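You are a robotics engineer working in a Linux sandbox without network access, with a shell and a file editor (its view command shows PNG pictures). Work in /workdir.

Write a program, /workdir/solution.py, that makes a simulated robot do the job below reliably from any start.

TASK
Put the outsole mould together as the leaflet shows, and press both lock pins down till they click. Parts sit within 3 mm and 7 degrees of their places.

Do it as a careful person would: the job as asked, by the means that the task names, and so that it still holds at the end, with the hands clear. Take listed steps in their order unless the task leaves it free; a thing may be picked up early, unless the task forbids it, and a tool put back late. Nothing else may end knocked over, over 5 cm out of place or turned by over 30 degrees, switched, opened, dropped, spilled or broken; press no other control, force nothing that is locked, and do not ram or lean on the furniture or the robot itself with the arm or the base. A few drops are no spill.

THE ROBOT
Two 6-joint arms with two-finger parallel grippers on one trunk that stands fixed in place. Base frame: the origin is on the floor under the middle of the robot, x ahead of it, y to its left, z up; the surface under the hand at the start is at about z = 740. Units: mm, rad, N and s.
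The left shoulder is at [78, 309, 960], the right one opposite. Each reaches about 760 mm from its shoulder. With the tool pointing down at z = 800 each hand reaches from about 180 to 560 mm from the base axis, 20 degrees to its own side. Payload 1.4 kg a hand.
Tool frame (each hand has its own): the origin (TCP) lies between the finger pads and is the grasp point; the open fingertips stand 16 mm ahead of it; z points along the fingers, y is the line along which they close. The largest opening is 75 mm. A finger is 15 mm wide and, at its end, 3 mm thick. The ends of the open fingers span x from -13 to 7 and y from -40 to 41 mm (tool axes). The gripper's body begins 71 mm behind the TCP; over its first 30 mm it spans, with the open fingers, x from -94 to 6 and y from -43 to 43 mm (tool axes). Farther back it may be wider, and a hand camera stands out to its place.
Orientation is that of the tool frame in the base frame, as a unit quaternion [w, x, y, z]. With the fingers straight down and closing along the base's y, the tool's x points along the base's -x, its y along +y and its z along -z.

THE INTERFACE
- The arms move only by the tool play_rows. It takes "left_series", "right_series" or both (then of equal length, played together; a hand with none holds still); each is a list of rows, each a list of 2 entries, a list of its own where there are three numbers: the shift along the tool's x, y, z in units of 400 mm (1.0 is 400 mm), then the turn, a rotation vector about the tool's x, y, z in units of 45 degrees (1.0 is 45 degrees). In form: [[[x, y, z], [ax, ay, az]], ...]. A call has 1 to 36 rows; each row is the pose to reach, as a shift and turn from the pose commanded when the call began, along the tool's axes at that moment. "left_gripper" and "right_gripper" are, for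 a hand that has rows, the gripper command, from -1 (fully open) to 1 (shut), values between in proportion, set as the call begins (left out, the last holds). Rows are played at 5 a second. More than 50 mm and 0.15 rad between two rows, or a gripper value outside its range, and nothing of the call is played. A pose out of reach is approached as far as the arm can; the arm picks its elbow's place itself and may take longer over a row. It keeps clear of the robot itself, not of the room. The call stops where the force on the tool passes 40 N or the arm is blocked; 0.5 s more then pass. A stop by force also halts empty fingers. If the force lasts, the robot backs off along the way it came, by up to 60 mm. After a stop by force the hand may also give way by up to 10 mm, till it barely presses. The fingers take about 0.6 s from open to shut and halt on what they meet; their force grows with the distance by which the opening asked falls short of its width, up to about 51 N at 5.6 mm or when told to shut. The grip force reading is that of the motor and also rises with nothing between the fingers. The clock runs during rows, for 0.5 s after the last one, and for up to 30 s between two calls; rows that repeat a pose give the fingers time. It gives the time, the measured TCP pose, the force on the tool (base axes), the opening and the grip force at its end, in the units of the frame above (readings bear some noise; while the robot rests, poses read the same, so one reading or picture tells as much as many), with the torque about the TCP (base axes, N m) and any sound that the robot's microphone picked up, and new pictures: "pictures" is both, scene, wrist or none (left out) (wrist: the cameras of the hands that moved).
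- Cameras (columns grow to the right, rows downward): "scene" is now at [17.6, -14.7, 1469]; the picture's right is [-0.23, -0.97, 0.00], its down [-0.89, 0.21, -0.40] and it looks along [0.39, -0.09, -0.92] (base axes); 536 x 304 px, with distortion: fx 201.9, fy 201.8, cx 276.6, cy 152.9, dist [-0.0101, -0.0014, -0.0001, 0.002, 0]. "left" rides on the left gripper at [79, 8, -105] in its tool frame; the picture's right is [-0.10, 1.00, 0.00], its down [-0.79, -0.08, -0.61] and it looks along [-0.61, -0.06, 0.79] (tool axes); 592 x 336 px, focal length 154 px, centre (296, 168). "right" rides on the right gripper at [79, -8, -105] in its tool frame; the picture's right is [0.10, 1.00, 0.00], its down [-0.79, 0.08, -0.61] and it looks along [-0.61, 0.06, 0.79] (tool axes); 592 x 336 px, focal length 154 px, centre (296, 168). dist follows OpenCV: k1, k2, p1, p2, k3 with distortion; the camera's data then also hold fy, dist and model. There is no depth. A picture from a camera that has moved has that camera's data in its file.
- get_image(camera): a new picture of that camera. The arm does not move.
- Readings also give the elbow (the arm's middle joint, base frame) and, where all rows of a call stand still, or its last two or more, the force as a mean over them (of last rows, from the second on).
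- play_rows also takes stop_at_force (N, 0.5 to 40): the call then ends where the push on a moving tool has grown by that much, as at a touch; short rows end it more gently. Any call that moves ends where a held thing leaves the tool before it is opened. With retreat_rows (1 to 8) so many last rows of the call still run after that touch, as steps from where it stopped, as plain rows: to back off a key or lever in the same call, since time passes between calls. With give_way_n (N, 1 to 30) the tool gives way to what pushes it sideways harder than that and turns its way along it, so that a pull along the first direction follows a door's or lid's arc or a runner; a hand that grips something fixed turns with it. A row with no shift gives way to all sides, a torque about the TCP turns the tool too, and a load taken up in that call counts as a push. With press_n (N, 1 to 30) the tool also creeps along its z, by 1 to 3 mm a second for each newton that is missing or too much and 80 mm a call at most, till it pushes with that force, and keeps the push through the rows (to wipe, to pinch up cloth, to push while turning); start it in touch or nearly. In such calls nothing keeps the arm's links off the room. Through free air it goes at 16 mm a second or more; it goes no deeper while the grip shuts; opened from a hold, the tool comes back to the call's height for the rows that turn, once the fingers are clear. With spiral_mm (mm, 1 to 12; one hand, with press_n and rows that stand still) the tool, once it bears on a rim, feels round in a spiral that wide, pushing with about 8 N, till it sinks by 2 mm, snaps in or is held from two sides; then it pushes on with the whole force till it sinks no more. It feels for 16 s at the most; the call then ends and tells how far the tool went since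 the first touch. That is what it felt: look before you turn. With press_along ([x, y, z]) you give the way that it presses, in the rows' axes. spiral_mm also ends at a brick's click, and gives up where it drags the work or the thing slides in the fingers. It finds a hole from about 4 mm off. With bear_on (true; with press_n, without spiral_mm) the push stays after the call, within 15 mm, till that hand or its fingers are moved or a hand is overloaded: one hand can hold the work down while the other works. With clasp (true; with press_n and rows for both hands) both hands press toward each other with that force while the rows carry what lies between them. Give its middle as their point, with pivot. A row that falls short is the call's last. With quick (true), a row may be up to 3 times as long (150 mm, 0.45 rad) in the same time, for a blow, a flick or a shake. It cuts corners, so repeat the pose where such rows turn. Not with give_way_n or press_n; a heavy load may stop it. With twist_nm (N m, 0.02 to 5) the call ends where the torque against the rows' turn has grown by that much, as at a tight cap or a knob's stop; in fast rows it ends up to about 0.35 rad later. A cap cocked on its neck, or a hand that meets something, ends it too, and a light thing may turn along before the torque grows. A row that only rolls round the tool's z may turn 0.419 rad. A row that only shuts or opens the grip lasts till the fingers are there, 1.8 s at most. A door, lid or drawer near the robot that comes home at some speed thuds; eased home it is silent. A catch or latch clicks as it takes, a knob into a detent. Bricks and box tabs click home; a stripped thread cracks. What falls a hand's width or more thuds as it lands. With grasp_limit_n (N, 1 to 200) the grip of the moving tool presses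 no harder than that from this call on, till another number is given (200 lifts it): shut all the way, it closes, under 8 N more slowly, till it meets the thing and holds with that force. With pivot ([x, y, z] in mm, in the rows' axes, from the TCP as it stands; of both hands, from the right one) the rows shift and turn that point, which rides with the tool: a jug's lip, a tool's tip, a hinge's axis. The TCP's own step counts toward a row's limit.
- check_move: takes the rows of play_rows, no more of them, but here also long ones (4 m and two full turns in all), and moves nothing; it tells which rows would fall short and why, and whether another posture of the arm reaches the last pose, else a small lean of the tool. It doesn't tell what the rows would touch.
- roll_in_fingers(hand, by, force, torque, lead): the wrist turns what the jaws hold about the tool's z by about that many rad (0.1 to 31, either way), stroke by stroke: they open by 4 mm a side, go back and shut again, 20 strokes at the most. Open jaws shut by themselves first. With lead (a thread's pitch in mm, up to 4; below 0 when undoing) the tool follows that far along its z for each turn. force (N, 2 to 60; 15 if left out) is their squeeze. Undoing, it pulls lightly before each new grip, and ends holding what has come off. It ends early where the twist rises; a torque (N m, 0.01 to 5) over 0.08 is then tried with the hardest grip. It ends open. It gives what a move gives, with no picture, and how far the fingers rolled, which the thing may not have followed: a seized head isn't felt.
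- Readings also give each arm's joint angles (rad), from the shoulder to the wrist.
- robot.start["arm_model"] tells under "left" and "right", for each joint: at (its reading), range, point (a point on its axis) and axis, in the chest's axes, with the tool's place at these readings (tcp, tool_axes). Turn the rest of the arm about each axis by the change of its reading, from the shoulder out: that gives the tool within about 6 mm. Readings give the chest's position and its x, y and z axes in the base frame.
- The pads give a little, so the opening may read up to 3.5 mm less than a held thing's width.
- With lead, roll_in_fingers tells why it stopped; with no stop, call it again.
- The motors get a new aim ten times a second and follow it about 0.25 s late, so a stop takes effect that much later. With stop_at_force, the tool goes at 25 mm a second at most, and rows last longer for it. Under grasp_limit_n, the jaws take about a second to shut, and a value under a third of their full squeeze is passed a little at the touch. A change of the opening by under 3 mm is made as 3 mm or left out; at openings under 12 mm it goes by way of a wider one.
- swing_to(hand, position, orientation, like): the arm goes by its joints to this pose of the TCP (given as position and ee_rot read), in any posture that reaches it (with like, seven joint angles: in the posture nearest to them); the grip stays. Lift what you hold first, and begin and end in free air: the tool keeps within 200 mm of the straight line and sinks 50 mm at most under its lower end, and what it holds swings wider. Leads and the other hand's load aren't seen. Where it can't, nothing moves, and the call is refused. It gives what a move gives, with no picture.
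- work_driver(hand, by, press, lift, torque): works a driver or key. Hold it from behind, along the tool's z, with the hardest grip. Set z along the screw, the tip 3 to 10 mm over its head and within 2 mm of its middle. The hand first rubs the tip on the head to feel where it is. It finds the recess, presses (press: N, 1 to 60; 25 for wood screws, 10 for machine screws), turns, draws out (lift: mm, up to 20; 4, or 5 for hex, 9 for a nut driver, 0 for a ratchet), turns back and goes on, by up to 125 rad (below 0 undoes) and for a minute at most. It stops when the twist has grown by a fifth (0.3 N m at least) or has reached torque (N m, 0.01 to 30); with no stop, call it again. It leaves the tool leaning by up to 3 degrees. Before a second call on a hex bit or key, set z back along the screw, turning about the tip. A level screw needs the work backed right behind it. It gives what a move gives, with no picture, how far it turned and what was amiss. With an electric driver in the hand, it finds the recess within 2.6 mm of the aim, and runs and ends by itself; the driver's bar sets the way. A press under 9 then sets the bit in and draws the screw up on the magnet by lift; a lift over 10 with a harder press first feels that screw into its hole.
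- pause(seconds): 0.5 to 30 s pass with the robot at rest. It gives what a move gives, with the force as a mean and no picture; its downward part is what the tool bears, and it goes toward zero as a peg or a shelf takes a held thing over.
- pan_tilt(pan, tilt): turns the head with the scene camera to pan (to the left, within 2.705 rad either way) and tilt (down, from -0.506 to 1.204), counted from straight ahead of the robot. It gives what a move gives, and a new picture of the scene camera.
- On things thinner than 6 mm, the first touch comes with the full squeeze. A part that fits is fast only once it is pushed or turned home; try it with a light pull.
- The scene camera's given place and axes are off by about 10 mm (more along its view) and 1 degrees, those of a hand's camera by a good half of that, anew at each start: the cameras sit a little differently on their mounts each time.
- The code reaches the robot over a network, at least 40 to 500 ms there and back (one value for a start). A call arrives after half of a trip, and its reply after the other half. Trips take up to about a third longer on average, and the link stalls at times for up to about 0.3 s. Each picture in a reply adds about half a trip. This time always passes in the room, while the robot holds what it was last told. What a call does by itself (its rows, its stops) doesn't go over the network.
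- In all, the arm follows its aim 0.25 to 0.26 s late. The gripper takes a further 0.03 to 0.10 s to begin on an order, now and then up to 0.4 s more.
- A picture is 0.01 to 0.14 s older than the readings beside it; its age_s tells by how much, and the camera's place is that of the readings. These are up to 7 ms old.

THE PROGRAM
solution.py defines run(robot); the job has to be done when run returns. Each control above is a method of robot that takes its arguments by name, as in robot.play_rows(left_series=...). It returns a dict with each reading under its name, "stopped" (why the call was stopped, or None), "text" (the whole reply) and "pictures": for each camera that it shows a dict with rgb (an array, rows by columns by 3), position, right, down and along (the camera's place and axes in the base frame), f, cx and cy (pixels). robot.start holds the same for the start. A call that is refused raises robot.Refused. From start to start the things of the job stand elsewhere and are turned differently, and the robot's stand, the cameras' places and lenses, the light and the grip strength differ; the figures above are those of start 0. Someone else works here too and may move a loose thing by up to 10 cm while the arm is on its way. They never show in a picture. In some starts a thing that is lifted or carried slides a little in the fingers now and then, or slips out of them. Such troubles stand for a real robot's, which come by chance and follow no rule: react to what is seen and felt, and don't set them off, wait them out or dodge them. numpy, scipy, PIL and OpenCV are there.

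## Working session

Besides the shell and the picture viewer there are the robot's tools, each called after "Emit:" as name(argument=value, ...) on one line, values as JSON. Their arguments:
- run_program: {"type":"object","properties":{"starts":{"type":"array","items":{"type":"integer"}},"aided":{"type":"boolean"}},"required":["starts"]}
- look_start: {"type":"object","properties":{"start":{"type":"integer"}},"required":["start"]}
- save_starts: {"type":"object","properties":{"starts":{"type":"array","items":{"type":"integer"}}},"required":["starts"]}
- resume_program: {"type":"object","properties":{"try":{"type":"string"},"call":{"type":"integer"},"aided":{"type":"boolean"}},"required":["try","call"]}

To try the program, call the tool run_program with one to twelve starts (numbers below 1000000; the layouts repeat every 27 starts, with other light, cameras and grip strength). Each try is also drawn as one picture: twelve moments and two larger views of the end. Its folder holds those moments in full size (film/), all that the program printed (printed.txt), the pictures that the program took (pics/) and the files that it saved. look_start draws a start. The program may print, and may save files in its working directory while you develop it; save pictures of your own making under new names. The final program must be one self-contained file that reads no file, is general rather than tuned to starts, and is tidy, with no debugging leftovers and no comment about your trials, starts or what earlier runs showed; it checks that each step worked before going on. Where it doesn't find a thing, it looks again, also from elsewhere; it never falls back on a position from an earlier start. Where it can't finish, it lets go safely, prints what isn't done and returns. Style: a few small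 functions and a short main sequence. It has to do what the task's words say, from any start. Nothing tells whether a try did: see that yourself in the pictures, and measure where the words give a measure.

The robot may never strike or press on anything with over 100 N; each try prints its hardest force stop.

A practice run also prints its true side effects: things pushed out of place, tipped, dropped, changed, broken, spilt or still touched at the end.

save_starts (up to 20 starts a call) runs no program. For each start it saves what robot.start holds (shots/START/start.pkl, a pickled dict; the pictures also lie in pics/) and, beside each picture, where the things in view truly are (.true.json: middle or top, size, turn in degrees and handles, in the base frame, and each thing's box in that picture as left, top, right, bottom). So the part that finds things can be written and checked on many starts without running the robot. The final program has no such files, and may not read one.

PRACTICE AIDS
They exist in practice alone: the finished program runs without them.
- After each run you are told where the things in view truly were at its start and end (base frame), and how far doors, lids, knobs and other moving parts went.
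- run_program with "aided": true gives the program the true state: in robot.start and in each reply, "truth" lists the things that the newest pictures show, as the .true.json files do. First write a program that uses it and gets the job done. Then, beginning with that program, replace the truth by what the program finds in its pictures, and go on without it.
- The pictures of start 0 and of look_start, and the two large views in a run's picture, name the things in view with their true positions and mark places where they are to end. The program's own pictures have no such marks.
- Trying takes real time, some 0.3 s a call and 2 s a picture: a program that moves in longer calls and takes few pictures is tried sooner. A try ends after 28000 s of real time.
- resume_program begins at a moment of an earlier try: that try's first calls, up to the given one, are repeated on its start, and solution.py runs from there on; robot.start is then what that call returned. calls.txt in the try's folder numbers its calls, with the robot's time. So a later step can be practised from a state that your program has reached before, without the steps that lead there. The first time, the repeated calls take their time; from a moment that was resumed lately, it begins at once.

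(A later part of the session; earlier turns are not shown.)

```bash
cd /workdir; cat src/70_plan.py src/80_skills.py
```

```text
# ---------------------------------------------------------------- choosing a grip

FINGER_CORNERS = np.array([(7, 0, 16), (-8, 0, 16), (-12.8, 0, 13), (-42.6, 0, -34)])
HANDLES = {'heel': (0, 1), 'lid': (1,)}
Grips = collections.namedtuple('Grips', 'tools widths costs')
Hold = collections.namedtuple('Hold', 'cost arm grip width start goal')


def closing_lines(prism):
    """Middle, heading, width and cost of the lines along which the fingers meet two opposite faces."""
    loops = [prism.outline] + [hole for hole in prism.holes if np.ptp(hole) > 30]
    starts, ends = np.vstack(loops), np.vstack([np.roll(loop, -1, 0) for loop in loops])
    moments = cv2.moments(np.float32(prism.outline))
    centre = np.array([moments['m10'], moments['m01']]) / moments['m00']
    for yaw, offset in itertools.product(np.arange(0, 180, 5) * DEG, (0, -4, 4, -10, 10, -18, 18, -26, 26)):
        ahead, across = rot_z(yaw)[:2, :2].T
        before, after = (starts - centre) @ ahead - offset, (ends - centre) @ ahead - offset
        k = (before > 0) != (after > 0)
        points = starts[k] + (ends - starts)[k] * (before[k] / (before - after)[k])[:, None]
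        slants = np.arcsin(np.abs(unit((ends - starts)[k]) @ across)) / DEG
        order = np.argsort(points @ across)
        for first, second in {(0, 1), (len(order) - 2, len(order) - 1), (0, len(order) - 1)} if k.any() else ():
            pair = order[[first, second]]
            middle, width = points[pair].mean(0), norm(np.diff(points[pair], axis=0))
            if slants[pair].max() < 16 and width < 64:
                yield middle, yaw, width, np.square(slants[pair] / 10).sum() + norm(middle - centre) / 15


@functools.lru_cache(maxsize=None)
def grips(name):
    """All the ways to hold a part, as poses of the tool in its frame."""
    found = []
    for prism in [SHAPES[name][k] for k in HANDLES.get(name, (0,))]:
        lines = [((0, 0), 0, 2 * prism.outline[0, 0], 0)] if name in ROUND else closing_lines(prism)
        overlaps = [overlap for overlap in (6.5, 8.3, 10.5, 14, 18) if overlap < prism.top - prism.bottom - 1.5][-3:]
        for (middle, yaw, width, cost), pitch in itertools.product(lines, np.arange(-45, 56, 5) * DEG):
            for turn, overlap in itertools.product((0,) if name in ROUND else (0, math.pi), overlaps):
                axes = hand_axes(yaw + turn, pitch)
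                corners = FINGER_CORNERS @ axes.T
                place = np.r_[middle - (axes @ (-1, 0, 16 - overlap / 2))[:2], prism.top - overlap - corners[:, 2].min()]
                found.append((pose(place, axes), width, cost + 15 / overlap))
        if name in ROUND:
            for pitch, pad in itertools.product(np.arange(40, 141, 5) * DEG, ((1, 0, 13), (-4, 0, 12), (-1, 0, 9.5))):
                for axes in (hand_axes(0, pitch), hand_axes(0, -pitch)):
                    place = UP * max((prism.bottom + prism.top) / 2, prism.top - 12) - axes @ pad
                    found.append((pose(place, axes), lines[0][2], 2 + pad[2] / 5))
    return Grips(*(np.array(column) for column in zip(*found)))


class Site:
    """What it costs each arm to hold a thing at one place with each grip and each turn of a round part.

    Collisions are looked for only when a way is about to be chosen.
    """

    def __init__(self, cell, thing, where, rise, slack):
        self.arms, self.grips, self.rise, self.slack = cell.arms, grips(thing.name), rise, slack
        self.stand_in, self.others = Thing(thing.name, where), cell.standing(but=thing)
        spins = np.arange(0, 360, 15) * DEG if thing.name in ROUND else [0]
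        self.poses = np.array([where @ pose(axes=rot_z(spin)) for spin in spins])
        self.tools = self.poses @ self.grips.tools[:, None]
        pitch = np.arctan2(-self.tools[..., 2, 0], -self.tools[..., 2, 2]) / DEG
        usable = (np.abs(self.tools[..., 2, 1]) < 0.15) & (np.abs(pitch - 5) < 62)
        self.costs = np.full((len(self.arms), *usable.shape), np.inf)
        self.checked = set()
        for costs, arm in zip(self.costs, self.arms):
            strain = np.maximum(arm.strain(self.tools[usable]), arm.strain(raised(self.tools[usable], rise + 10)))
            costs[usable] = strain + (pitch[usable] / 30) ** 2

    def best_pose(self, arm, grip):
        return self.poses[self.costs[arm, grip].argmin()]

    def is_free(self, arm, grip):
        spin = self.costs[arm, grip].argmin()
        if (grip, spin) not in self.checked:
            self.checked.add((grip, spin))
            self.stand_in.pose = self.poses[spin]
            tools = [raised(self.tools[grip, spin], height) for height in (0, 10, 20, 35)]
            if hand_clearance(tools, {self.grips.widths[grip] + self.slack}, self.others + [self.stand_in]) < 0:
                self.costs[:, grip, spin] = np.inf
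        return self.costs[arm, grip, spin] < np.inf


def hold_costs(start, goal):
    return start.costs.min(2) + goal.costs.min(2) + start.grips.costs


def best_hold(start, goal):
    """The best arm and grip that serve at both sites, or None."""
    while True:
        costs = hold_costs(start, goal)
        arm, grip = np.unravel_index(costs.argmin(), costs.shape)
        if costs[arm, grip] == np.inf:
            return None
        if start.is_free(arm, grip) and goal.is_free(arm, grip):
            return Hold(costs[arm, grip], start.arms[arm], start.grips.tools[grip], start.grips.widths[grip],
                        start.best_pose(arm, grip), goal.best_pose(arm, grip))


def best_stopover(start, stopovers, goal):
    """The cost of going by the best of these sites, and the hold for the first leg."""
    def bound(site):
        return hold_costs(start, site).min() + hold_costs(site, goal).min()

    best = (np.inf, None)
    for site in sorted(stopovers, key=bound):
        if bound(site) < best[0] - 0.5:
            second = best_hold(site, goal)
            first = second and best_hold(start, site)
            if first and first.cost + second.cost < best[0]:
                best = (first.cost + second.cost, first)
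    return best


def free_spots(cell, thing, rest):
    """Poses in which the thing could be put down on the table, resting thus and with room round it."""
    for x, y, turn in itertools.product(range(-280, 281, 70), (-220, -165, -110, -40), np.arange(0, 360, 30) * DEG):
        where = pose((x, y, 0), rot_z(turn)) @ rest
        corners = moved(where, thing.corners)
        if turn and thing.name in ROUND and rest[2, 2] > 0.5 or corners[:, 1].min() < -255:
            continue
        if clearance(corners * (1, 1, 0) + 20 * UP, np.array(19), cell.standing(thing)) > 0:
            yield where


# ---------------------------------------------------------------- picking and fitting

# A seat is a place on another part. The part meets it entry mm higher up. half is half the width of
# what goes in, or below zero that of a hole which goes over a peg. Along x, apart points away from a
# neighbour, and snug to the end of the pocket against which the part is to lie. feel scales the lean
# and the drag with which the part seeks its way in; a rounded tip needs little of them.
Seat = collections.namedtuple('Seat', 'name on place entry half apart snug feel', defaults=(0, 0, 1))
SEATS = [
    Seat('stamp', 'base', (STAMP_X, 0, 15.5), 7.5, 5.6),
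    Seat('arch', 'base', (np.mean(PLATE_X['arch']), 0, POCKET_FLOOR), 13.5, -6.8),
    Seat('heel', 'base', (np.mean(PLATE_X['heel']), 0, POCKET_FLOOR), 5, 22, -1, -1),
    Seat('ball', 'base', (np.mean(PLATE_X['ball']), 0, POCKET_FLOOR), 5, 28, 1),
    Seat('toe', 'base', (np.mean(PLATE_X['toe']), 0, POCKET_FLOOR), 5, 28, 1, 1),
    Seat('filler', 'heel', (0, 0, 16), 8, -3.2, 0, -1),
    Seat('guide pin', 'base', (GUIDE_X, 0, 12), 16, 4.9),
    Seat('guide pin', 'base', (-GUIDE_X, 0, 12), 16, 4.9),
    Seat('frame', 'base', (0, 0, BASE_TOP), 40, -5.6),
    Seat('lid', 'base', (0, 0, 50), 18, -5.6),
    Seat('vent', 'lid', (VENT_X[1], 0, 0.5), 7.5, 3.1),
    Seat('vent', 'lid', (VENT_X[0], 0, 0.5), 7.5, 3.1),
    Seat('bush', 'lid', (BUSH_X, 0, 0.5), 7.5, 4.8),
    Seat('lock pin', 'lid', (LOCK_X, 0, -17), 25, 3.4, feel=0.3),
    Seat('lock pin', 'lid', (-LOCK_X, 0, -17), 25, 3.4, feel=0.3)]
ALONG_X, ALONG_Y = np.eye(3)[:2]
AT_GRIP = np.array([0.5, 0.4, 0.3, 0.7 * DEG, 0.7 * DEG, 2 * DEG])
IN_HAND = np.array([0.1, 0.1, 0.1, 0.3 * DEG, 0.1 * DEG, 0.2 * DEG])
AT_RELEASE = np.array([1.5, 1.5, 2, 2.5 * DEG, 2.5 * DEG, 1.5 * DEG])
IN_SEAT = np.array([0.6, 0.6, 0.2, 0.003, 0.003, 0.006])
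PUSH = 3.5


def entering(seat, goal, way, lean, shift):
    """The pose of a part that leans towards a way with its low edge at the seat's mouth, shifted from there."""
    pivot = goal[:3, 3] + seat.half * way + seat.entry * UP
    return pose(pivot + shift, rotation(np.cross(UP, way) * lean)) @ pose(-pivot) @ raised(goal, seat.entry)


class Fitter(Cell):
    """Picks parts up and fits them."""

    def __init__(self, robot):
        super().__init__(robot)
        self.fitted = {}

    def place_of(self, seat):
        return self.named(seat.on)[0].pose @ pose(seat.place)

    def home_in(self, arm, target, tolerance, looks=3):
        """Moves and looks until the tool stands this near to the pose that target gives."""
        def miss():
            return norm(twist_between(arm.tool(), target())[:3] * (1, 1, 0.4))

        for _ in range(looks):
            for _ in range(4):
                arm.glide(target())
                if miss() < tolerance or miss() > 9:
                    break
            self.look(arm)
            if miss() < tolerance + 0.5:
                break
        if miss() > 6:
            raise Trouble(f'something is in the way of the {arm.name} hand')

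    def pick(self, thing, hold):
        arm, thing.pose = hold.arm, hold.start

        def tool(height):
            return raised(thing.pose @ hold.grip, height)

        self.travel(arm, tool(35), hold.width + 12)
        if self.look(arm).shares[thing] < 0.4:
            self.suspects.add(thing)
            raise Trouble(f'the {thing.name} is not where it was')
        self.home_in(arm, lambda: tool(18), 1.5)
        self.home_in(arm, lambda: tool(0), 1.2, 2)
        arm.grip(0)
        if abs(arm.width + 1 - hold.width) > 4 or arm.width < EMPTY:
            arm.grip(max(arm.width, hold.width) + 10)
            self.doubt(thing, AT_RELEASE)
            raise Trouble(f'the {thing.name} is not between the fingers')
        self.hand_over(thing, arm)
        off = thing.pose @ hold.grip
        thing.pose = pose((0, -off[1, 3], 0)) @ thing.pose
        self.doubt(thing, AT_GRIP)
        self.look(arm)
        arm.glide(raised(arm.tool(), 30))
        self.check_load(arm)

    def check_load(self, arm):
        """Sees whether the held part has slid down or swung between the pads."""
        view, thing = self.picture(arm), arm.load
        slide = np.r_[0.4 * arm.tool()[2, :3], 0, 0, 0]
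        swing = carried_twist(pose((0, 0, 10)), thing.pose) @ (0, 0, 0, 0, 0.5 * DEG, 0)
        slip = np.c_[slide, swing, np.diag(IN_HAND)]
        self.doubt(thing, slip)
        share = self.look(arm, view).shares[thing]
        for scale in (4, 12) if 0 <= share < 0.75 else ():
            before = self.covariance.copy()
            self.doubt(thing, scale * slip)
            if self.observe(view, [thing], least=max(0.6, share + 0.2))[1]:
                break
            self.covariance = before

    def ways_in(self, arm, seat, goal):
        """The directions in which the held part may be drawn into its seat, each with its lean; the best first.

        Where the seat is round they lie along the camera's view, in which places are least well known.
        """
        grip, found = inverse(arm.load.pose), []
        line = unit(np.cross((goal @ grip)[:3, 1], UP)) if seat.name in (*ROUND, 'arch') else ALONG_Y

        def cost(way, lean):
            tools = np.array([entering(seat, goal, way, lean, way * along - 2 * UP) @ grip for along in (-8, 3)])
            return arm.strain(tools).max() - 5 * min(hand_clearance(tools, {arm.width}, self.standing()), 0)

        full = math.copysign(min(12 * DEG, 1.75 / abs(seat.half)), seat.half) * seat.feel
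        for way in (line, -line):
            found.append(min(((cost(way, full * share) + 12 * (1 - share), way, full * share) for share in (1, 0.7, 0.4)),
                             key=lambda option: option[0]))
        found.sort(key=lambda option: option[0])
        return [option[1:] for option in found if option[0] <= found[0][0] + 8]

    def feel_in(self, arm, seat, goal, way, lean, aside):
        """Leans the held part, draws its low edge over the seat until it catches, and rights it."""
        back, apart = -min(abs(seat.half) + 3.5, 8) * seat.feel, seat.apart * ALONG_X

        def tool(along, up, leaning=1, gap=0):
            shift = way * along + np.cross(UP, way) * aside + UP * up + apart * gap
            return entering(seat, goal, way, lean * leaning, shift) @ inverse(arm.load.pose)

        if norm(twist_between(arm.tool(), tool(back, 12))[:2]) > 25:
            self.travel(arm, tool(back, 28, gap=4))
            self.check_load(arm)
        arm.glide(tool(back, 13, gap=4))
        arm.settle_aim()
        self.check_load(arm)
        self.home_in(arm, lambda: tool(back, 3, gap=4), 1, 2)
        down, drag = -PUSH * UP - 1.5 * apart, 0.6 * PUSH * way * seat.feel
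        arm.urge([(tool(back, 2), -apart, 2 + 2 * abs(seat.apart)), (tool(back, -1), down, 3), (tool(3 * seat.feel, -2), down + drag, 12)])
        arm.urge([(arm.tool(), down + drag, 1), (tool(0, -3, 0), down + 0.5 * drag, 5), (tool(0, -5, 0), -PUSH * UP, 3)])

    def sink(self, arm, seat, goal):
        """Pushes the held part down into its seat, rocking it where it sticks; tells whether it went in."""
        thing, deep = arm.load, max(seat.entry - 10, seat.entry / 2)

        def offset():
            return thing.where()[:3, 3] - goal[:3, 3]

        def tool(shift, turn=0):
            return pose(shift) @ goal @ pose(axes=rot_z(turn)) @ inverse(thing.pose)

        for _ in range(8):
            height = offset()[2]
            if norm(offset()[:2]) > 6 or height < 0.5:
                break
            arm.urge([(arm.tool(), -PUSH * UP, 1), (tool(UP * max(height - 12, -2)), -PUSH * UP, 6)])
            if offset()[2] > max(height - 3, 1):
                height = offset()[2]
                arm.urge([(tool(1.5 * way + UP * (height - 1), way[0] * DEG), 2.5 * (way - UP), 4)
                          for way in (ALONG_Y, -ALONG_Y, ALONG_X, -ALONG_X)] + [(tool(UP * (height - 3)), -PUSH * UP, 4)])
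                if offset()[2] > height - 3:
                    break
        arm.settle_aim()
        self.doubt(thing, IN_HAND)
        self.look(arm)
        return norm(offset()[:2]) < 6 and offset()[2] < deep

    def insert(self, arm, seat, goal):
        for (way, lean), aside in zip(itertools.cycle(self.ways_in(arm, seat, goal)), (0, 0, 1.5, -1.5, -1.5, 1.5)):
            goal = pose(self.place_of(seat)[:3, 3], goal[:3, :3])
            self.feel_in(arm, seat, goal, way, lean, aside * (not seat.apart))
            if self.sink(arm, seat, goal):
                if seat.snug:
                    arm.urge([(arm.tool(), 0 * UP, 1), (pose(3 * seat.snug * ALONG_X) @ arm.tool(), seat.snug * ALONG_X, 4)])
                    arm.settle_aim()
                return
            arm.glide(raised(arm.tool(), goal[2, 3] + seat.entry + 8 - arm.load.where()[2, 3]))
        raise Trouble(f'the {seat.name} does not go in')

    def put_down(self, arm, where):
        def tool(height):
            return raised(where, height) @ inverse(arm.load.pose)

        self.travel(arm, tool(20))
        arm.settle_aim()
        self.check_load(arm)
        arm.urge([(tool(0), np.zeros(3), 5), (tool(-1.5), -1.5 * UP, 3)])
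        arm.settle_aim()

    def release(self, arm):
        thing = arm.load
        self.hand_over(thing, None)
        arm.grip(min(arm.width + 8, OPEN))
        self.doubt(thing, AT_RELEASE)
        arm.glide(raised(arm.tool(), 30))
        arm.settle_aim()
        if 0 <= self.look(arm).shares[thing] < 0.3:
            self.fallen.add(thing.name)
            self.suspects.add(thing)

    def recover(self):
        """Gets the working hand empty and clear after a step that failed."""
        arm, thing = self.arm, self.arm.load
        arm.read(arm.robot.pause(seconds=1))
        if thing and arm.width < EMPTY:
            self.hand_over(thing, None)
            self.fallen.add(thing.name)
            self.forget(thing)
        arm.settle_aim()
        arm.glide(raised(arm.tool(), max(110 - arm.tool()[2, 3], 10)))
        if arm.load:
            rest = pose(axes=thing.where()[:3, :3])
            rest = pose(axes=rot_z(heading(rest))) if rest[2, 2] > 0.8 else rest
            spots = list(free_spots(self, thing, raised(rest, -moved(rest, thing.corners)[:, 2].min())))
            if not spots:
                raise Trouble(f'there is no room to put the {thing.name} down')
            self.put_down(arm, min(spots, key=lambda where: arm.strain(where @ inverse(thing.pose))))
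            self.release(arm)

    def plan(self, thing, seat):
        """The next hold for a part on its way to a seat, and the seat where that leg ends (None: the table)."""
        def site(seat):
            return Site(self, thing, self.place_of(seat), seat.entry, 6)

        start, goal = Site(self, thing, thing.pose, 20, 12), site(seat)
        hold = best_hold(start, goal)
        options = [(hold.cost, hold, seat)] if hold else []
        if not hold or hold.cost > 12:
            for twin in SEATS:
                if twin.name == seat.name and twin is not seat and twin not in self.fitted and seat.name != 'lock pin':
                    options.append((*best_stopover(start, [site(twin)], goal), twin))
            if all(option[0] == np.inf for option in options) or seat.name not in RACK_SEATS:
                rest = rests(thing.name)[-1 if thing.name in RACK_SEATS else 0]
                spots = [Site(self, thing, where, 10, 12) for where in free_spots(self, thing, rest)]
                options.append((*best_stopover(start, spots, goal), None))
        cost, hold, end = min(options, key=lambda option: option[0])
        if cost == np.inf:
            raise Trouble(f'no hand can take the {thing.name}')
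        return hold, end

    def is_seated(self, thing, seat):
        """Looks from above, too, to tell whether a part lies in its seat."""
        share = self.look_at(moved(thing.pose, UP * thing.prisms[0].top), 130 + thing.extent[0] / 2).shares[thing]
        twist = twist_between(self.place_of(seat), thing.pose)
        turned = thing.name not in ROUND and abs(twist[5]) > 6 * DEG
        high = 4 if thing.name == 'lock pin' else 2.2
        return share > 0.2 and norm(twist[:2]) < 3.2 and twist[2] < high and thing.pose[2, 2] > math.cos(6 * DEG) and not turned

    def press(self, pin):
        """Presses a lock pin down with the shut fingertips, harder and harder until it clicks."""
        def tool(axes, height):
            return pose(moved(pin.pose, UP * (pin.prisms[0].top + height)) - axes @ FINGERTIP, axes)

        options = [(arm, hand_axes(math.atan2(*(pin.pose[:3, 3] - arm.root()[:3, 3])[1::-1]), pitch * DEG), pitch)
                   for arm in self.arms for pitch in range(10, 50, 5)]
        arm, axes, _ = min(options, key=lambda option: option[0].strain(tool(option[1], 20)) + option[2] / 5)
        self.travel(arm, tool(axes, 25), 0)
        arm.settle_aim()
        self.look(arm)
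        self.home_in(arm, lambda: tool(axes, 5), 1)
        for force in range(4, 37, 4):
            reply = arm.urge([(tool(axes, 0), -(force - 4) * UP, 1), (tool(axes, 0), -force * UP, 4)])
            if 'click' in reply['text']:
                break
        arm.urge([(tool(axes, 0), -force * UP, 1), (tool(axes, 0), 0 * UP, force // 3), (tool(axes, 25), 0 * UP, 4)])
        arm.settle_aim()
        self.doubt(pin, np.array([0.3, 0.3, 4, 0, 0, 0]))
        self.look(arm)

    def loose(self, names):
        return [thing for thing in self.things if thing.name in names and thing not in self.fitted.values()]

    def locate(self, seat):
        """Finds the part for a seat afresh, as it may have been moved or mistaken for a like one."""
        def nearest():
            return min(self.loose([seat.name]), key=lambda thing: norm(thing.pose[:2, 3] - self.place_of(seat)[:2, 3]))

        doubtful = self.suspects | ({nearest()} if self.loose([seat.name]) else set())
        for thing in self.loose([seat.name for seat in SEATS]):
            on_table = moved(thing.pose, thing.corners)[:, 2].min() < 5
            if thing in doubtful and on_table or thing in self.suspects and thing.name in self.fallen:
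                self.forget(thing)
        self.survey(self.missing)
        for _ in range(3):
            self.survey([seat.name])
            if self.loose([seat.name]):
                return nearest()
            for thing in self.loose(LOOSE['green'] if seat.name in LOOSE['green'] else []):
                self.forget(thing)
        raise Trouble(f'the {seat.name} is not to be found')

    def bring(self, seat):
        """Takes the part for a seat there, or one leg of the way."""
        thing = self.locate(seat)
        hold, end = self.plan(thing, seat)
        self.pick(thing, hold)
        if end:
            self.insert(hold.arm, end, hold.goal)
        else:
            self.put_down(hold.arm, hold.goal)
        self.release(hold.arm)
        if end is seat and self.is_seated(thing, seat):
            self.fitted[seat] = thing
            if seat.name == 'lock pin':
                self.press(thing)
            else:
                thing.pose = self.place_of(seat)
                self.doubt(thing, IN_SEAT, afresh=True)

    def fit(self, seat):
        for _ in range(6):
            try:
                self.bring(seat)
            except Trouble:
                self.recover()
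            if seat in self.fitted:
                return
        raise Trouble(f'the {seat.name} is not in its place')
```

```bash
cd /workdir; cat dev/hook.py dev/x2.py dev/x3.py dev/full.py
```

```text
# ======== development harness
import builtins, pickle, sys, time, traceback
np.set_printoptions(precision=2, suppress=True, linewidth=200)
_out = open('out.txt', 'w')
LOG = []
import re
def dbg(*a): builtins.print(f'[{len(LOG)}]', re.sub(r'(?<=[\[ ]) +','',' '.join(map(str,a))), file=_out, flush=True)
KEYS=set()
class Tap:
    def __init__(s, robot): s._r = robot; s.start = robot.start; s.Refused = robot.Refused; s.last = robot.start
    def __getattr__(s, name):
        f = getattr(s._r, name)
        def call(**kw):
            try: o = f(**kw)
            except s.Refused as e:
                LOG.append((name, kw, {'refused': str(e)})); dbg('REFUSED', name, e); raise
            LOG.append((name, kw, o)); s.last = o
            if o.get('stopped'): dbg('STOPPED', o['stopped'][:150])
            for line in o['text'].split('\n'):
                if not re.match('(left|right)[_ ]|t: |chest|head pan|stop|truth',line): dbg('SOUND',line[:150])
            if set(o)-KEYS: dbg('KEYS',set(o)-KEYS); KEYS.update(o)
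            return o
        return call
NAMES={'heel tread plate':'heel','arch tread plate':'arch','ball tread plate':'ball','toe tread plate':'toe','size stamp':'stamp','heel filler':'filler','mould frame':'frame','mould lid':'lid','guide pin':'guide pin','air vent':'vent','pouring bush':'bush','lock pin':'lock pin'}
TAP=[]
def all_truth():
    for o in [TAP[0].start]+[l[2] for l in LOG]:
        t=o.get('truth') or []
        yield from (t['things'] if isinstance(t,dict) else t)
BASE=[]
def base_centre():
    if BASE: return BASE[0]
    for t in all_truth():
        if t['name']=='pouring bush': return np.array([t['centre'][0]+104,t['centre'][1]-324.7,740])
def truth_of(thing):
    B=base_centre(); m=moved(thing.where(),thing.middle)
    if B is None: return ''
    t=TAP[0].last.get('truth') or []
    c=[(rot_z(90*DEG)@(t['centre']-B),t) for t in (t['things'] if isinstance(t,dict) else t) if NAMES.get(t['name'])==thing.name]
    if not c: return ''
    p,t=min(c,key=lambda x:norm(x[0]-m)); return f"true err {np.round(m-p,1)} yaw {t['yaw']+90:.0f} tilt {t['tilt']}"
def show(thing):
    w=thing.where(); return f"{thing.name} {np.round(w[:3,3],1)} yaw {heading(w)/DEG:.1f} up {np.round(w[:2,2]/DEG,1)} {truth_of(thing)}"
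def drawview(world,view,things,scale=2,gain=1.2):
    im=cv2.resize(np.clip(view.rgb[...,::-1]*gain,0,255).astype(np.uint8),None,fx=scale,fy=scale,interpolation=cv2.INTER_CUBIC)
    for t in things:
        rows,tones=world.visible_edges(view,t) if t.prisms[0].tone else ([],0)
        if t.name=='leaflet':
            for x,y in view.pixels(moved(t.pose,t.corners[len(t.corners)//2:])): cv2.circle(im,(int(x*scale),int(y*scale)),1,(255,0,0),-1)
        if not len(rows): continue
        px=view.pixels(rows[:,0]); r,n,o,c,s=world.measure(view,t,world.covariance,0)
        for (x,y),oo,cc in zip(px,o,c):
            cv2.circle(im,(int(((x+.5)*scale-.5)*16),int(((y+.5)*scale-.5)*16)),12,(0,255,0) if cc>.3 and abs(oo)<1 else (0,0,255),-1,cv2.LINE_AA,4)
    return im
def wrap(cls,name):
    def deco(f):
        old=getattr(cls,name); setattr(cls,name,lambda s,*a,**k:f(old,s,*a,**k))
    return deco
@wrap(Cell,'look')
def _(old,s,arm,*a,**k):
    E={k:x.copy() for k,x in arm.errors.items()}; v=old(s,arm,*a,**k); E,arm.errors=arm.errors,E; T=arm.tool(); arm.errors=E; e=twist_between(T,arm.tool())
    dbg('look',arm.name[0],np.round(arm.tool()[:3,3]),'inn',np.round(e[:3],1),' '.join(f'{t.name[:3]}{g*100:.0f}' for t,g in v.shares.items() if g>=0),f'q3 {arm.angles[2]:.1f} |',rel(arm) if arm.load else '')
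    cv2.imwrite(f'o{len(LOG):04d}.jpg',drawview(s,v,s.things)); return v
@wrap(Cell,'recognise')
def _(old,s,view,names,spot,radius,*x):
    o2=s.observe; R=[]
    def obs(v,th,*a,**k): g=o2(v,th,*a,**k); R.append(f'{th[0].name}@{heading(th[0].pose)/DEG:.0f}:{g[0][0]:.2f}'); return g
    s.observe=obs
    try: n,w=old(s,view,names,spot,radius,*x)
    finally: del s.observe
    dbg('  recognise',np.round(spot),' '.join(sorted(R,key=lambda r:-float(r.split(':')[1]))[:3]),'->',n and show(Thing(n,w))); return n,w
SNAP={}
@wrap(Cell,'picture')
def _(old,s,arm):
    v=old(s,arm)
    SNAP[len(LOG)]=dict(arm=arm.name,cov=np.float32(s.covariance),things=[(t.name,t.pose.copy(),t.holder and t.holder.name) for t in s.things],
        arms={a.name:dict(errors={k:e.copy() for k,e in a.errors.items()},angles=a.angles,direction=a.direction,width=a.width,table_hue=a.table_hue,table_light=getattr(a,'table_light',None)) for a in s.arms})
    return v
_init=Trouble.__init__
def _tinit(s,*a): _init(s,*a); dbg('TROUBLE',*a)
Trouble.__init__=_tinit
def rel(arm):
    t=arm.load
    return f"{t.name} {np.round(t.where()[:3,3],1)} up {np.round(t.where()[:2,2]/DEG,1)} yaw {heading(t.where())/DEG:.1f} {truth_of(t).split(' yaw')[0][5:]}" if t else f"T {np.round(arm.tool()[:3,3],1)}"
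WATCH=[]
def watch():
    t=TAP[0].last.get('truth') or []
    return ' '.join(f"{x['name'].split()[-1]}{np.int32(x['centre'])}t{x['tilt']}" for x in (t['things'] if isinstance(t,dict) else t) if NAMES.get(x['name']) in WATCH and x['centre'][2]>770)
def force(arm): return np.round(rot_z(90*DEG)@TAP[0].last[arm.name+'_wrist_force'],1)
@wrap(Arm,'glide')
def _(old,s,tool,*a,**k):
    r=old(s,tool,*a,**k); e=twist_between(tool,s.tool()); dbg('  glide err',np.round(e[:3],1),np.round(e[3:]/DEG,1),'F',force(s),rel(s)); return r
@wrap(Arm,'grip')
def _(old,s,w,**k):
    T=s.tool(); r=old(s,w,**k); dbg('  grip',round(w,1),'moved',np.round(s.tool()[:3,3]-T[:3,3],1),'w',s.width,rel(s),'leads',np.int32(s.leads.ravel()*1000)); return r
CHUNK=[0]
@wrap(Arm,'urge')
def _(old,s,steps,*a,**k):
    if CHUNK[0]:
        def play(aims,**kk):
            del s.play
            for i in range(0,len(aims),CHUNK[0]):
                r=s.play(aims[i:i+CHUNK[0]],**kk); dbg('     .',i+CHUNK[0],'F',force(s),rel(s))
            return r
        s.play=play
    r=old(s,steps,*a,**k); e=twist_between(steps[-1][0],s.tool()); dbg('  urge  lag',np.round(e[:3],1),np.round(e[3:]/DEG,1),'F',force(s),rel(s),watch()); return r
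KIN=[]
@wrap(Arm,'read')
def _(old,s,r):
    old(s,r); KIN.append((len(LOG),s.name,getattr(s,'aim',s.angles).copy(),s.angles.copy(),np.r_[r[s.name+'_wrist_force'],r[s.name+'_torque']],r.get(s.name+'_mean force'),r['t']))
def pitch_of(T): return round(math.atan2(-T[2,0],-T[2,2])/DEG)
def desc(h): return '-' if not h else f'{h.arm.name[0]} c{h.cost:.1f} w{h.width:.0f} p{pitch_of(h.start@h.grip)}/{pitch_of(h.goal@h.grip)} y{heading(-h.start@h.grip)/DEG:.0f}/{heading(-h.goal@h.grip)/DEG:.0f}'
def state(s):
    return dict(cov=s.covariance.copy(),things=[(t.name,t.pose.copy(),t.holder and t.holder.name) for t in s.things],arm=s.arm.name,missing=list(s.missing),fallen=set(s.fallen),base=base_centre(),
      fitted=[(SEATS.index(k),s.things.index(t)) for k,t in s.fitted.items()],
      arms={a.name:{k:v for k,v in pickle.loads(pickle.dumps({k:v for k,v in a.__dict__.items() if k not in('robot','load')})).items()} for a in s.arms})
def restore(robot,S):
    c=Fitter(robot); A={a.name:a for a in c.arms}
    for t in list(c.things): c.remove(t)
    for name,where,h in S['things']:
        t=c.add(name,where.copy(),np.zeros(6)); t.holder=A.get(h)
        if h: A[h].load=t
    c.base=c.things[0]; c.covariance=S['cov']; c.arm=A[S['arm']]; c.missing=S['missing']; c.fallen=S.get('fallen',set()); BASE.extend([S['base']] if S.get('base') is not None else []); c.fitted={SEATS[i]:c.things[j] for i,j in S['fitted']}
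    for h,d in S['arms'].items(): A[h].__dict__.update(d)
    return c
CHECK={}
@wrap(Fitter,'fit')
def _(old,s,seat):
    CHECK[SEATS.index(seat)]=(len(LOG),state(s)); dbg('=====',SEATS.index(seat),seat.name,'t',TAP[0].last['t']); old(s,seat); dbg('===== done',show(s.fitted[seat]))
@wrap(Fitter,'plan')
def _(old,s,thing,seat):
    t0=time.time(); h,end=old(s,thing,seat); dbg('== plan',show(thing),'|',desc(h),'->',end and end.name,np.round(h.goal[:3,3]),f'{time.time()-t0:.1f}s'); return h,end
@wrap(Fitter,'feel_in')
def _(old,s,arm,seat,goal,way,lean,aside):
    dbg('== feel',seat.name,np.round(way[:2],1),round(lean/DEG),aside,'goal',np.round(goal[:3,3],1)); old(s,arm,seat,goal,way,lean,aside)
@wrap(Fitter,'sink')
def _(old,s,*a):
    r=old(s,*a); dbg('== sunk',r,np.round(a[0].load.where()[:3,3]-a[2][:3,3],1),truth_of(a[0].load)); return r
@wrap(Fitter,'check_load')
def _(old,s,arm):
    p=arm.load.pose.copy(); old(s,arm); e=twist_between(p,arm.load.pose)
    if norm(e[:3])>1.5 or norm(e[3:])>2*DEG: dbg('== slid',np.round(e[:3],1),np.round(e[3:]/DEG,1),rel(arm))
@wrap(Fitter,'recover')
def _(old,s):
    dbg('== recover',s.arm.width); old(s)
@wrap(Fitter,'press')
def _(old,s,pin):
    CHECK['press',len(s.fitted)]=(len(LOG),state(s)); dbg('== press',show(pin)); r=old(s,pin); dbg('== pressed',show(pin)); return r
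@wrap(Fitter,'is_seated')
def _(old,s,thing,seat):
    r=old(s,thing,seat); dbg('== seated',r,show(thing)); return r
def run(robot):
    tap = Tap(robot)
    TAP.append(tap)
    try: main(tap)
    except Exception:
        dbg(traceback.format_exc()[-700:]); builtins.print(traceback.format_exc()[-150:])
    finally: pickle.dump((dict(robot.start), LOG), open('log.pkl', 'wb')); pickle.dump(SNAP,open('snap.pkl','wb')); pickle.dump(KIN,open('kin.pkl','wb')); pickle.dump(CHECK,open('check.pkl','wb'))
def pin_trials(c,seat,n):
    WATCH[:]=['vent','lid','lock pin']
    while True:
        thing=c.locate(seat); hold,end=c.plan(thing,seat); arm=hold.arm; c.pick(thing,hold)
        if end: break
        c.put_down(arm,hold.goal); c.release(arm)
    for k in range(n):
        c.insert(arm,seat,hold.goal)
        if k<n-1: arm.glide(raised(arm.tool(),55),5); dbg('== out',rel(arm),watch())
    c.release(arm); c.is_seated(thing,seat); c.fitted[seat]=thing
    try: c.press(thing)
    except Trouble: c.recover(); c.look(c.arm)
def main(robot):
    c=Fitter(robot); c.park(c.arms[1]); views=c.find_mould(c.arms[0]); c.find_leaflet(views); c.find_mould(c.arms[1]); c.survey(c.missing)
    for seat in SEATS[6:13]: c.fit(seat)
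    for k in (13,14): CHECK[k]=(len(LOG),state(c)); pin_trials(c,SEATS[k],3)
    c.park(c.arm)
def main(robot):
    c=Fitter(robot); c.park(c.arms[1]); views=c.find_mould(c.arms[0]); c.find_leaflet(views); c.find_mould(c.arms[1]); c.survey(c.missing)
    for seat in SEATS: c.fit(seat)
    c.park(c.arm)
```

Emit:
run_program(starts=[2,5], aided=true)

```text
start 2: the program ran to its end; ended at 708 s after 325 calls; force stops 0; side effects: none; picture: runs/031_start2/film.png
truly, at the start (base frame, mm): heel tread plate middle [327.0, -238.0, 752.0], turned 88.0 degrees; arch tread plate middle [425.0, -214.0, 747.0], turned -75.0 degrees; ball tread plate middle [515.0, -224.0, 747.0], turned 112.0 degrees; toe tread plate middle [489.0, -101.0, 747.0], turned -133.0 degrees; size stamp middle [595.0, -74.0, 750.0], turned 149.0 degrees; heel filler middle [609.0, -196.0, 745.0], turned -7.0 degrees; mould frame middle [377.0, 0.0, 751.0], turned 79.0 degrees; mould lid middle [478.0, 348.0, 755.0], turned 1.0 degrees; guide pin middle [567.0, 435.0, 782.0], turned -90.0 degrees; air vent middle [353.0, 435.0, 776.0], turned -90.0 degrees; air vent middle [319.0, 435.0, 776.0], turned -90.0 degrees; pouring bush middle [393.0, 435.0, 779.0], turned -90.0 degrees; lock pin middle [274.0, 246.0, 750.0], turned 136.0 degrees; lock pin middle [550.0, 280.0, 750.0], turned 58.0 degrees; mould leaflet middle [731.0, 49.0, 873.0], turned -90.0 degrees
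truly, at the end (base frame, mm): heel tread plate middle [327.0, -238.0, 752.0], turned 88.0 degrees; arch tread plate middle [425.0, -214.0, 747.0], turned -75.0 degrees; ball tread plate middle [515.0, -224.0, 747.0], turned 112.0 degrees; toe tread plate middle [489.0, -101.0, 747.0], turned -133.0 degrees; size stamp middle [595.0, -74.0, 750.0], turned 149.0 degrees; heel filler middle [609.0, -196.0, 745.0], turned -7.0 degrees; mould frame middle [496.0, 111.0, 779.0], turned -90.0 degrees; mould lid middle [495.0, 111.0, 805.0], turned -90.0 degrees; guide pin middle [496.0, 205.0, 780.0], turned -124.0 degrees; air vent middle [495.0, 178.0, 800.0], turned -135.0 degrees; pouring bush middle [495.0, 148.0, 803.0], turned -121.0 degrees; lock pin middle [274.0, 246.0, 750.0], turned 136.0 degrees; lock pin middle [550.0, 280.0, 750.0], turned 58.0 degrees; mould leaflet middle [731.0, 49.0, 873.0], turned -90.0 degrees
truly, parts that move: shoe box lid flap turns from 90 (shut) to 0 (open) degrees: 0 at the start, 0 to 0 on the way, 0 at the end; shoe box left lid wing turns from 90 (shut) to 0 (open) degrees: 0 at the start, 0 to 0 on the way, 0 at the end; shoe box lid turns from 90 (shut) to 0 (open) degrees: 0 at the start, 0 to 0 on the way, 0 at the end; shoe box right lid wing turns from 90 (shut) to 0 (open) degrees: 0 at the start, 0 to 0 on the way, 0 at the end
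^^
  File "solution.py", line 1546, in plan
    raise Trouble(f'no hand can take the {thing.name}')
<run_path>.Trouble: no hand can take the lock pin

start 5: the program ran to its end; ended at 214 s after 90 calls; force stops 0; side effects: none; picture: runs/031_start5/film.png
truly, at the start (base frame, mm): heel tread plate middle [554.0, -152.0, 752.0], turned -77.0 degrees; arch tread plate middle [379.0, -139.0, 747.0], turned -43.0 degrees; ball tread plate middle [691.0, -198.0, 747.0], turned -69.0 degrees; toe tread plate middle [376.0, -222.0, 747.0], turned -83.0 degrees; heel filler middle [508.0, -286.0, 745.0], turned 5.0 degrees; mould frame middle [368.0, 57.0, 751.0], turned -66.0 degrees; mould lid middle [459.0, 288.0, 755.0], turned -8.0 degrees; guide pin middle [567.0, 385.0, 782.0], turned -90.0 degrees; air vent middle [353.0, 385.0, 776.0], turned -90.0 degrees; guide pin middle [527.0, 385.0, 782.0], turned -90.0 degrees; air vent middle [319.0, 385.0, 776.0], turned -90.0 degrees; pouring bush middle [393.0, 385.0, 779.0], turned -90.0 degrees; lock pin middle [402.0, 482.0, 750.0], turned 102.0 degrees; lock pin middle [633.0, 388.0, 750.0], turned -54.0 degrees; yellow sandal middle [377.0, 645.0, 760.0], turned -5.0 degrees; shoe box lid flap middle [452.0, 730.0, 741.0], turned to 0.0 degrees (shut 90.0, open 0.0)
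truly, at the end (base frame, mm): heel tread plate middle [554.0, -152.0, 752.0], turned -77.0 degrees; arch tread plate middle [379.0, -139.0, 747.0], turned -43.0 degrees; ball tread plate middle [691.0, -198.0, 747.0], turned -69.0 degrees; toe tread plate middle [376.0, -222.0, 747.0], turned -83.0 degrees; size stamp middle [625.0, -35.0, 750.0], turned 71.0 degrees; heel filler middle [508.0, -286.0, 745.0], turned 5.0 degrees; mould frame middle [368.0, 57.0, 751.0], turned -66.0 degrees; mould lid middle [459.0, 288.0, 755.0], turned -8.0 degrees; guide pin middle [567.0, 385.0, 782.0], turned -90.0 degrees; guide pin middle [527.0, 385.0, 782.0], turned -90.0 degrees; pouring bush middle [393.0, 385.0, 779.0], turned -90.0 degrees; lock pin middle [402.0, 482.0, 750.0], turned 102.0 degrees; lock pin middle [633.0, 388.0, 750.0], turned -54.0 degrees; buckle pack middle [527.0, 645.0, 751.0], turned -82.0 degrees; mould leaflet middle [780.0, 103.0, 873.0], turned -83.0 degrees
truly, parts that move: shoe box lid flap turns from 90 (shut) to 0 (open) degrees: 0 at the start, 0 to 0 on the way, 0 at the end
File "solution.py", line 1626, in fit
    raise Trouble(f'the {seat.name} is not in its place')
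<run_path>.Trouble: the guide pin is not in its place
```

```bash
cd /workdir; cat lg.sh; grep -v 'glide err' runs/031_start5/out.txt | cut -c1-220 | tail -70
```

```text
#!/bin/bash
# lg.sh run from to [pattern to drop]
awk -v a=$2 -v b=$3 -F'[][]' '$2>=a && $2<=b' /workdir/runs/$1/out.txt | grep -vE "${4:-glide err}" | sed -E 's/ leads \[.*//; s/ (lid|rac|fra|ven|bus|gui|loc)[0-9]+\b/&/g' | cut -c1-${W:-190}
[25]  recognise [-328. -21. 0.] rack@-90:0.55 rack@90:0.52 -> rack [-328.1 -31.1 0. ] yaw -90.0 up [0. 0.] 
[27] look l [-432. -89. 59.] inn [0.2 -1.7 -0.6] lid70 rac50 ven0 bus0 gui20 gui19 q3 -0.3 | 
[27]  recognise [-283. -82. 0.] filler@-0:0.00 -> None
[27]  recognise [-283. -82. 0.] stamp@-0:0.27 -> None
[27]  recognise [-420. -115. 0.] lock pin@-153:0.65 lock pin@95:0.36 lock pin@175:0.31 -> lock pin [-428.9 -64.8 10.1] yaw -80.0 up [9.9 -56.4] true err [-1.9 -0.4 0. ] yaw 192 tilt 90
[29] look l [-278. -60. 66.] inn [-0.1 1.2 1.7] bas70 lid91 rac50 ven0 bus4 loc73 q3 0.1 | 
[29]  recognise [35. -127. 0.] frame@25:0.61 frame@-155:0.27 -> frame [3.1 -129. 0. ] yaw 25.0 up [0. 0.] true err [-0.1 -0.3 0. ] yaw 24 tilt 0
[31] look l [-349. 147. 70.] inn [-0.4 0. 0.6] lid58 rac25 gui15 gui26 q3 -0.4 | 
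[31]  recognise [-335. 181. 0.] -> None
[31]  recognise [-341. 164. 0.] lock pin@152:0.29 lock pin@68:0.26 lock pin@69:0.22 -> None
[33] look l [-88. 155. 69.] inn [0.1 -0.5 -0.8] bas78 q3 -0.4 | 
[35] look l [-9. 131. 81.] inn [-0.9 0. -1.5] bas81 q3 -0.4 | 
[35]  recognise [102. 135. 0.] filler@-0:0.29 -> None
[35]  recognise [102. 135. 0.] stamp@0:0.94 -> stamp [97.3 131.1 0. ] yaw 0.0 up [0. 0.] true err [2. 3.1 0.5] yaw 161 tilt 0
[38] look r [212. 71. 69.] inn [-3. -0.5 0.8] bas80 lid57 rac43 sta100 q3 -0.4 | 
[38]  recognise [216. 59. 0.] heel@10:0.95 arch@-85:0.53 arch@110:0.52 -> heel [214.2 57.8 0. ] yaw 10.0 up [0. 0.] true err [1.9 1. 0. ] yaw 13 tilt 0
[40] look r [241. 144. 85.] inn [-0. -0.4 -1.7] bas73 sta90 hee76 q3 -0.3 | 
[40]  recognise [261. 199. 0.] ball@20:0.92 ball@-160:0.71 toe@-155:0.68 -> ball [260.2 197.8 0. ] yaw 20.0 up [0. 0.] true err [2. 3.6 0. ] yaw 21 tilt 0
[42] look r [338. 35. 66.] inn [0.6 1.1 0.5] bas78 hee88 bal94 q3 -0.3 | 
[42]  recognise [348. 10. 0.] filler@-0:0.97 -> filler [348.1 11.1 0. ] yaw 0.0 up [0. 0.] true err [1.8 0.1 0. ] yaw 95 tilt 0
[44] look r [210. -85. 58.] inn [0.2 -0.5 -0.5] bas86 lid83 fra95 hee100 fil99 q3 0.0 | 
[44]  recognise [281. -123. 0.] toe@5:0.95 toe@40:0.52 toe@-30:0.38 -> toe [283.2 -121.5 0. ] yaw 5.0 up [0. 0.] true err [0.9 -1.4 0. ] yaw 7 tilt 0
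[44]  recognise [199. -116. 0.] arch@45:0.71 arch@-130:0.64 heel@140:0.56 -> arch [201. -119.9 0. ] yaw 45.0 up [0. 0.] true err [0.8 -0.9 0. ] yaw 47 tilt 0
[47] look l [-421. 139. 112.] inn [-1.1 2.5 4.6] rac0 gui16 q3 -0.3 | 
[47]  recognise [-342. 171. 0.] lock pin@-157:0.64 lock pin@70:0.34 lock pin@36:0.25 -> lock pin [-319.4 116.1 10.1] yaw 115.0 up [-24.2 51.9] true err [-4.8 8.2 0. ] yaw 36 tilt 90
[47] ===== 6 guide pin t 146.9
[47] == plan guide pin [-324.2 49.2 14. ] yaw 90.1 up [-0.1 0.9] true err [0.4 19.7 -0.5] yaw 0 tilt 0 | l c4.5 w10 p34/35 y90/45 -> guide pin [95. 0. 12.] 0.0s
[49] look l [-323. 43. 102.] inn [2.1 -1.8 -1.9] bas86 lid84 rac57 gui42 gui47 loc39 q3 -0.0 | 
[52] look l [-326. 42. 84.] inn [-0.4 -1.1 -1. ] bas89 lid76 rac61 gui41 gui52 loc42 q3 0.0 | 
[54] look l [-326. 43. 85.] inn [0.9 -0.3 -0.2] bas85 lid75 rac60 gui40 gui52 loc50 q3 0.0 | 
[56] look l [-326. 45. 67.] inn [-0.3 0.2 0.2] bas97 lid74 rac52 gui47 gui71 q3 0.0 | 
[57]  grip 0 moved [0.4 -0.4 -0.8] w 0.0 T [-325.7 44.4 66.1] leads [-3 -14 -11 -7 -7 -4 4 15 6 6 5 2]
[58]  grip 19.9 moved [0.5 0.1 0. ] w 20.1 T [-325.2 44.5 66.2] leads [-3 -14 -11 -7 -7 -4 4 15 6 6 5 2]
[58] TROUBLE the guide pin is not between the fingers
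[58] == recover 20.1
[61] == plan guide pin [-325.1 48.2 14. ] yaw 90.0 up [-0.7 0.8] true err [-0.8 18.7 -0.5] yaw 0 tilt 0 | l c4.5 w10 p34/35 y105/45 -> guide pin [95. 0. 12.] 0.0s
[63] look l [-328. 45. 106.] inn [-0.5 1.1 0.6] bas95 lid91 rac45 gui39 gui19 loc0 q3 -0.0 | 
[63] TROUBLE the guide pin is not where it was
[63] == recover 23.1
[68] look l [-295. 81. 136.] inn [0. -2.1 -0.4] lid100 rac34 gui13 gui5 q3 -0.6 | 
[70] look l [-370. 77. 123.] inn [-0.7 1. 0. ] bas81 lid78 rac28 gui14 gui17 q3 -0.2 | 
[70]  recognise [-342. 162. 0.] lock pin@-143:0.77 lock pin@69:0.46 lock pin@146:0.45 -> lock pin [-314.7 107.5 10.1] yaw 120.0 up [-28.6 49.6] true err [-2.5 -1.7 0. ] yaw 36 tilt 90
[70] == plan guide pin [-325. 51.2 13. ] yaw 105.2 up [-0.1 4.7] true err [-0.3 -16.5 -1.6] yaw 0 tilt 0 | l c4.3 w10 p30/35 y90/45 -> guide pin [95. 0. 12.] 0.0s
[72] look l [-327. 51. 101.] inn [0.6 0.2 -0.2] bas89 lid86 rac57 gui27 gui33 loc94 q3 -0.2 | 
[72] TROUBLE the guide pin is not where it was
[72] == recover 22.1
[75] == plan guide pin [-324.8 51.1 13. ] yaw 90.2 up [-0.3 4.8] true err [-0.3 -16.6 -1.6] yaw 0 tilt 0 | l c4.3 w10 p30/35 y90/45 -> guide pin [95. 0. 12.] 0.0s
[77] look l [-326. 51. 104.] inn [-0.5 0.3 0.4] bas82 lid89 rac52 gui31 gui34 loc94 q3 -0.2 | 
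[77] TROUBLE the guide pin is not where it was
[77] == recover 22.1
[80] == plan guide pin [-324.9 51. 12.9] yaw 90.3 up [-0.5 4.9] true err [-0.4 -16.6 -1.7] yaw 0 tilt 0 | l c4.3 w10 p30/35 y91/45 -> guide pin [95. 0. 12.] 0.0s
[82] look l [-325. 51. 103.] inn [0.4 -0.1 -0.2] bas85 lid86 rac55 gui27 gui33 loc89 q3 -0.2 | 
[82] TROUBLE the guide pin is not where it was
[82] == recover 22.1
[85] == plan guide pin [-324.8 51. 12.7] yaw 90.3 up [-0.5 4.9] true err [-0.4 -16.6 -1.9] yaw 0 tilt 0 | l c4.3 w10 p30/35 y91/45 -> guide pin [95. 0. 12.] 0.0s
[87] look l [-325. 52. 104.] inn [0.7 0.4 0.3] bas79 lid86 rac55 gui30 gui38 loc89 q3 -0.2 | 
[87] TROUBLE the guide pin is not where it was
[87] == recover 22.1
[90] TROUBLE the guide pin is not in its place
[90]  ~~~~~^^^^^^
 File "solution.py", line 1685, in <lambda>
 old=getattr(cls,name); setattr(cls,name,lambda s,*a,**k:f(old,s,*a,**k))
 ~^^^^^^^^^^^^^^
 File "solution.py", line 1757, in _
 CHECK[SEATS.index(seat)]=(len(LOG),state(s)); dbg('=====',SEATS.index(seat),seat.name,'t',TAP[0].last['t']); old(s,seat); dbg('===== done',show(s.fitted[seat]))
 ~~~^^^^^^^^
 File "solution.py", line 1626, in fit
 raise Trouble(f'the {seat.name} is not in its place')
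<run_path>.Trouble: the guide pin is not in its place
```

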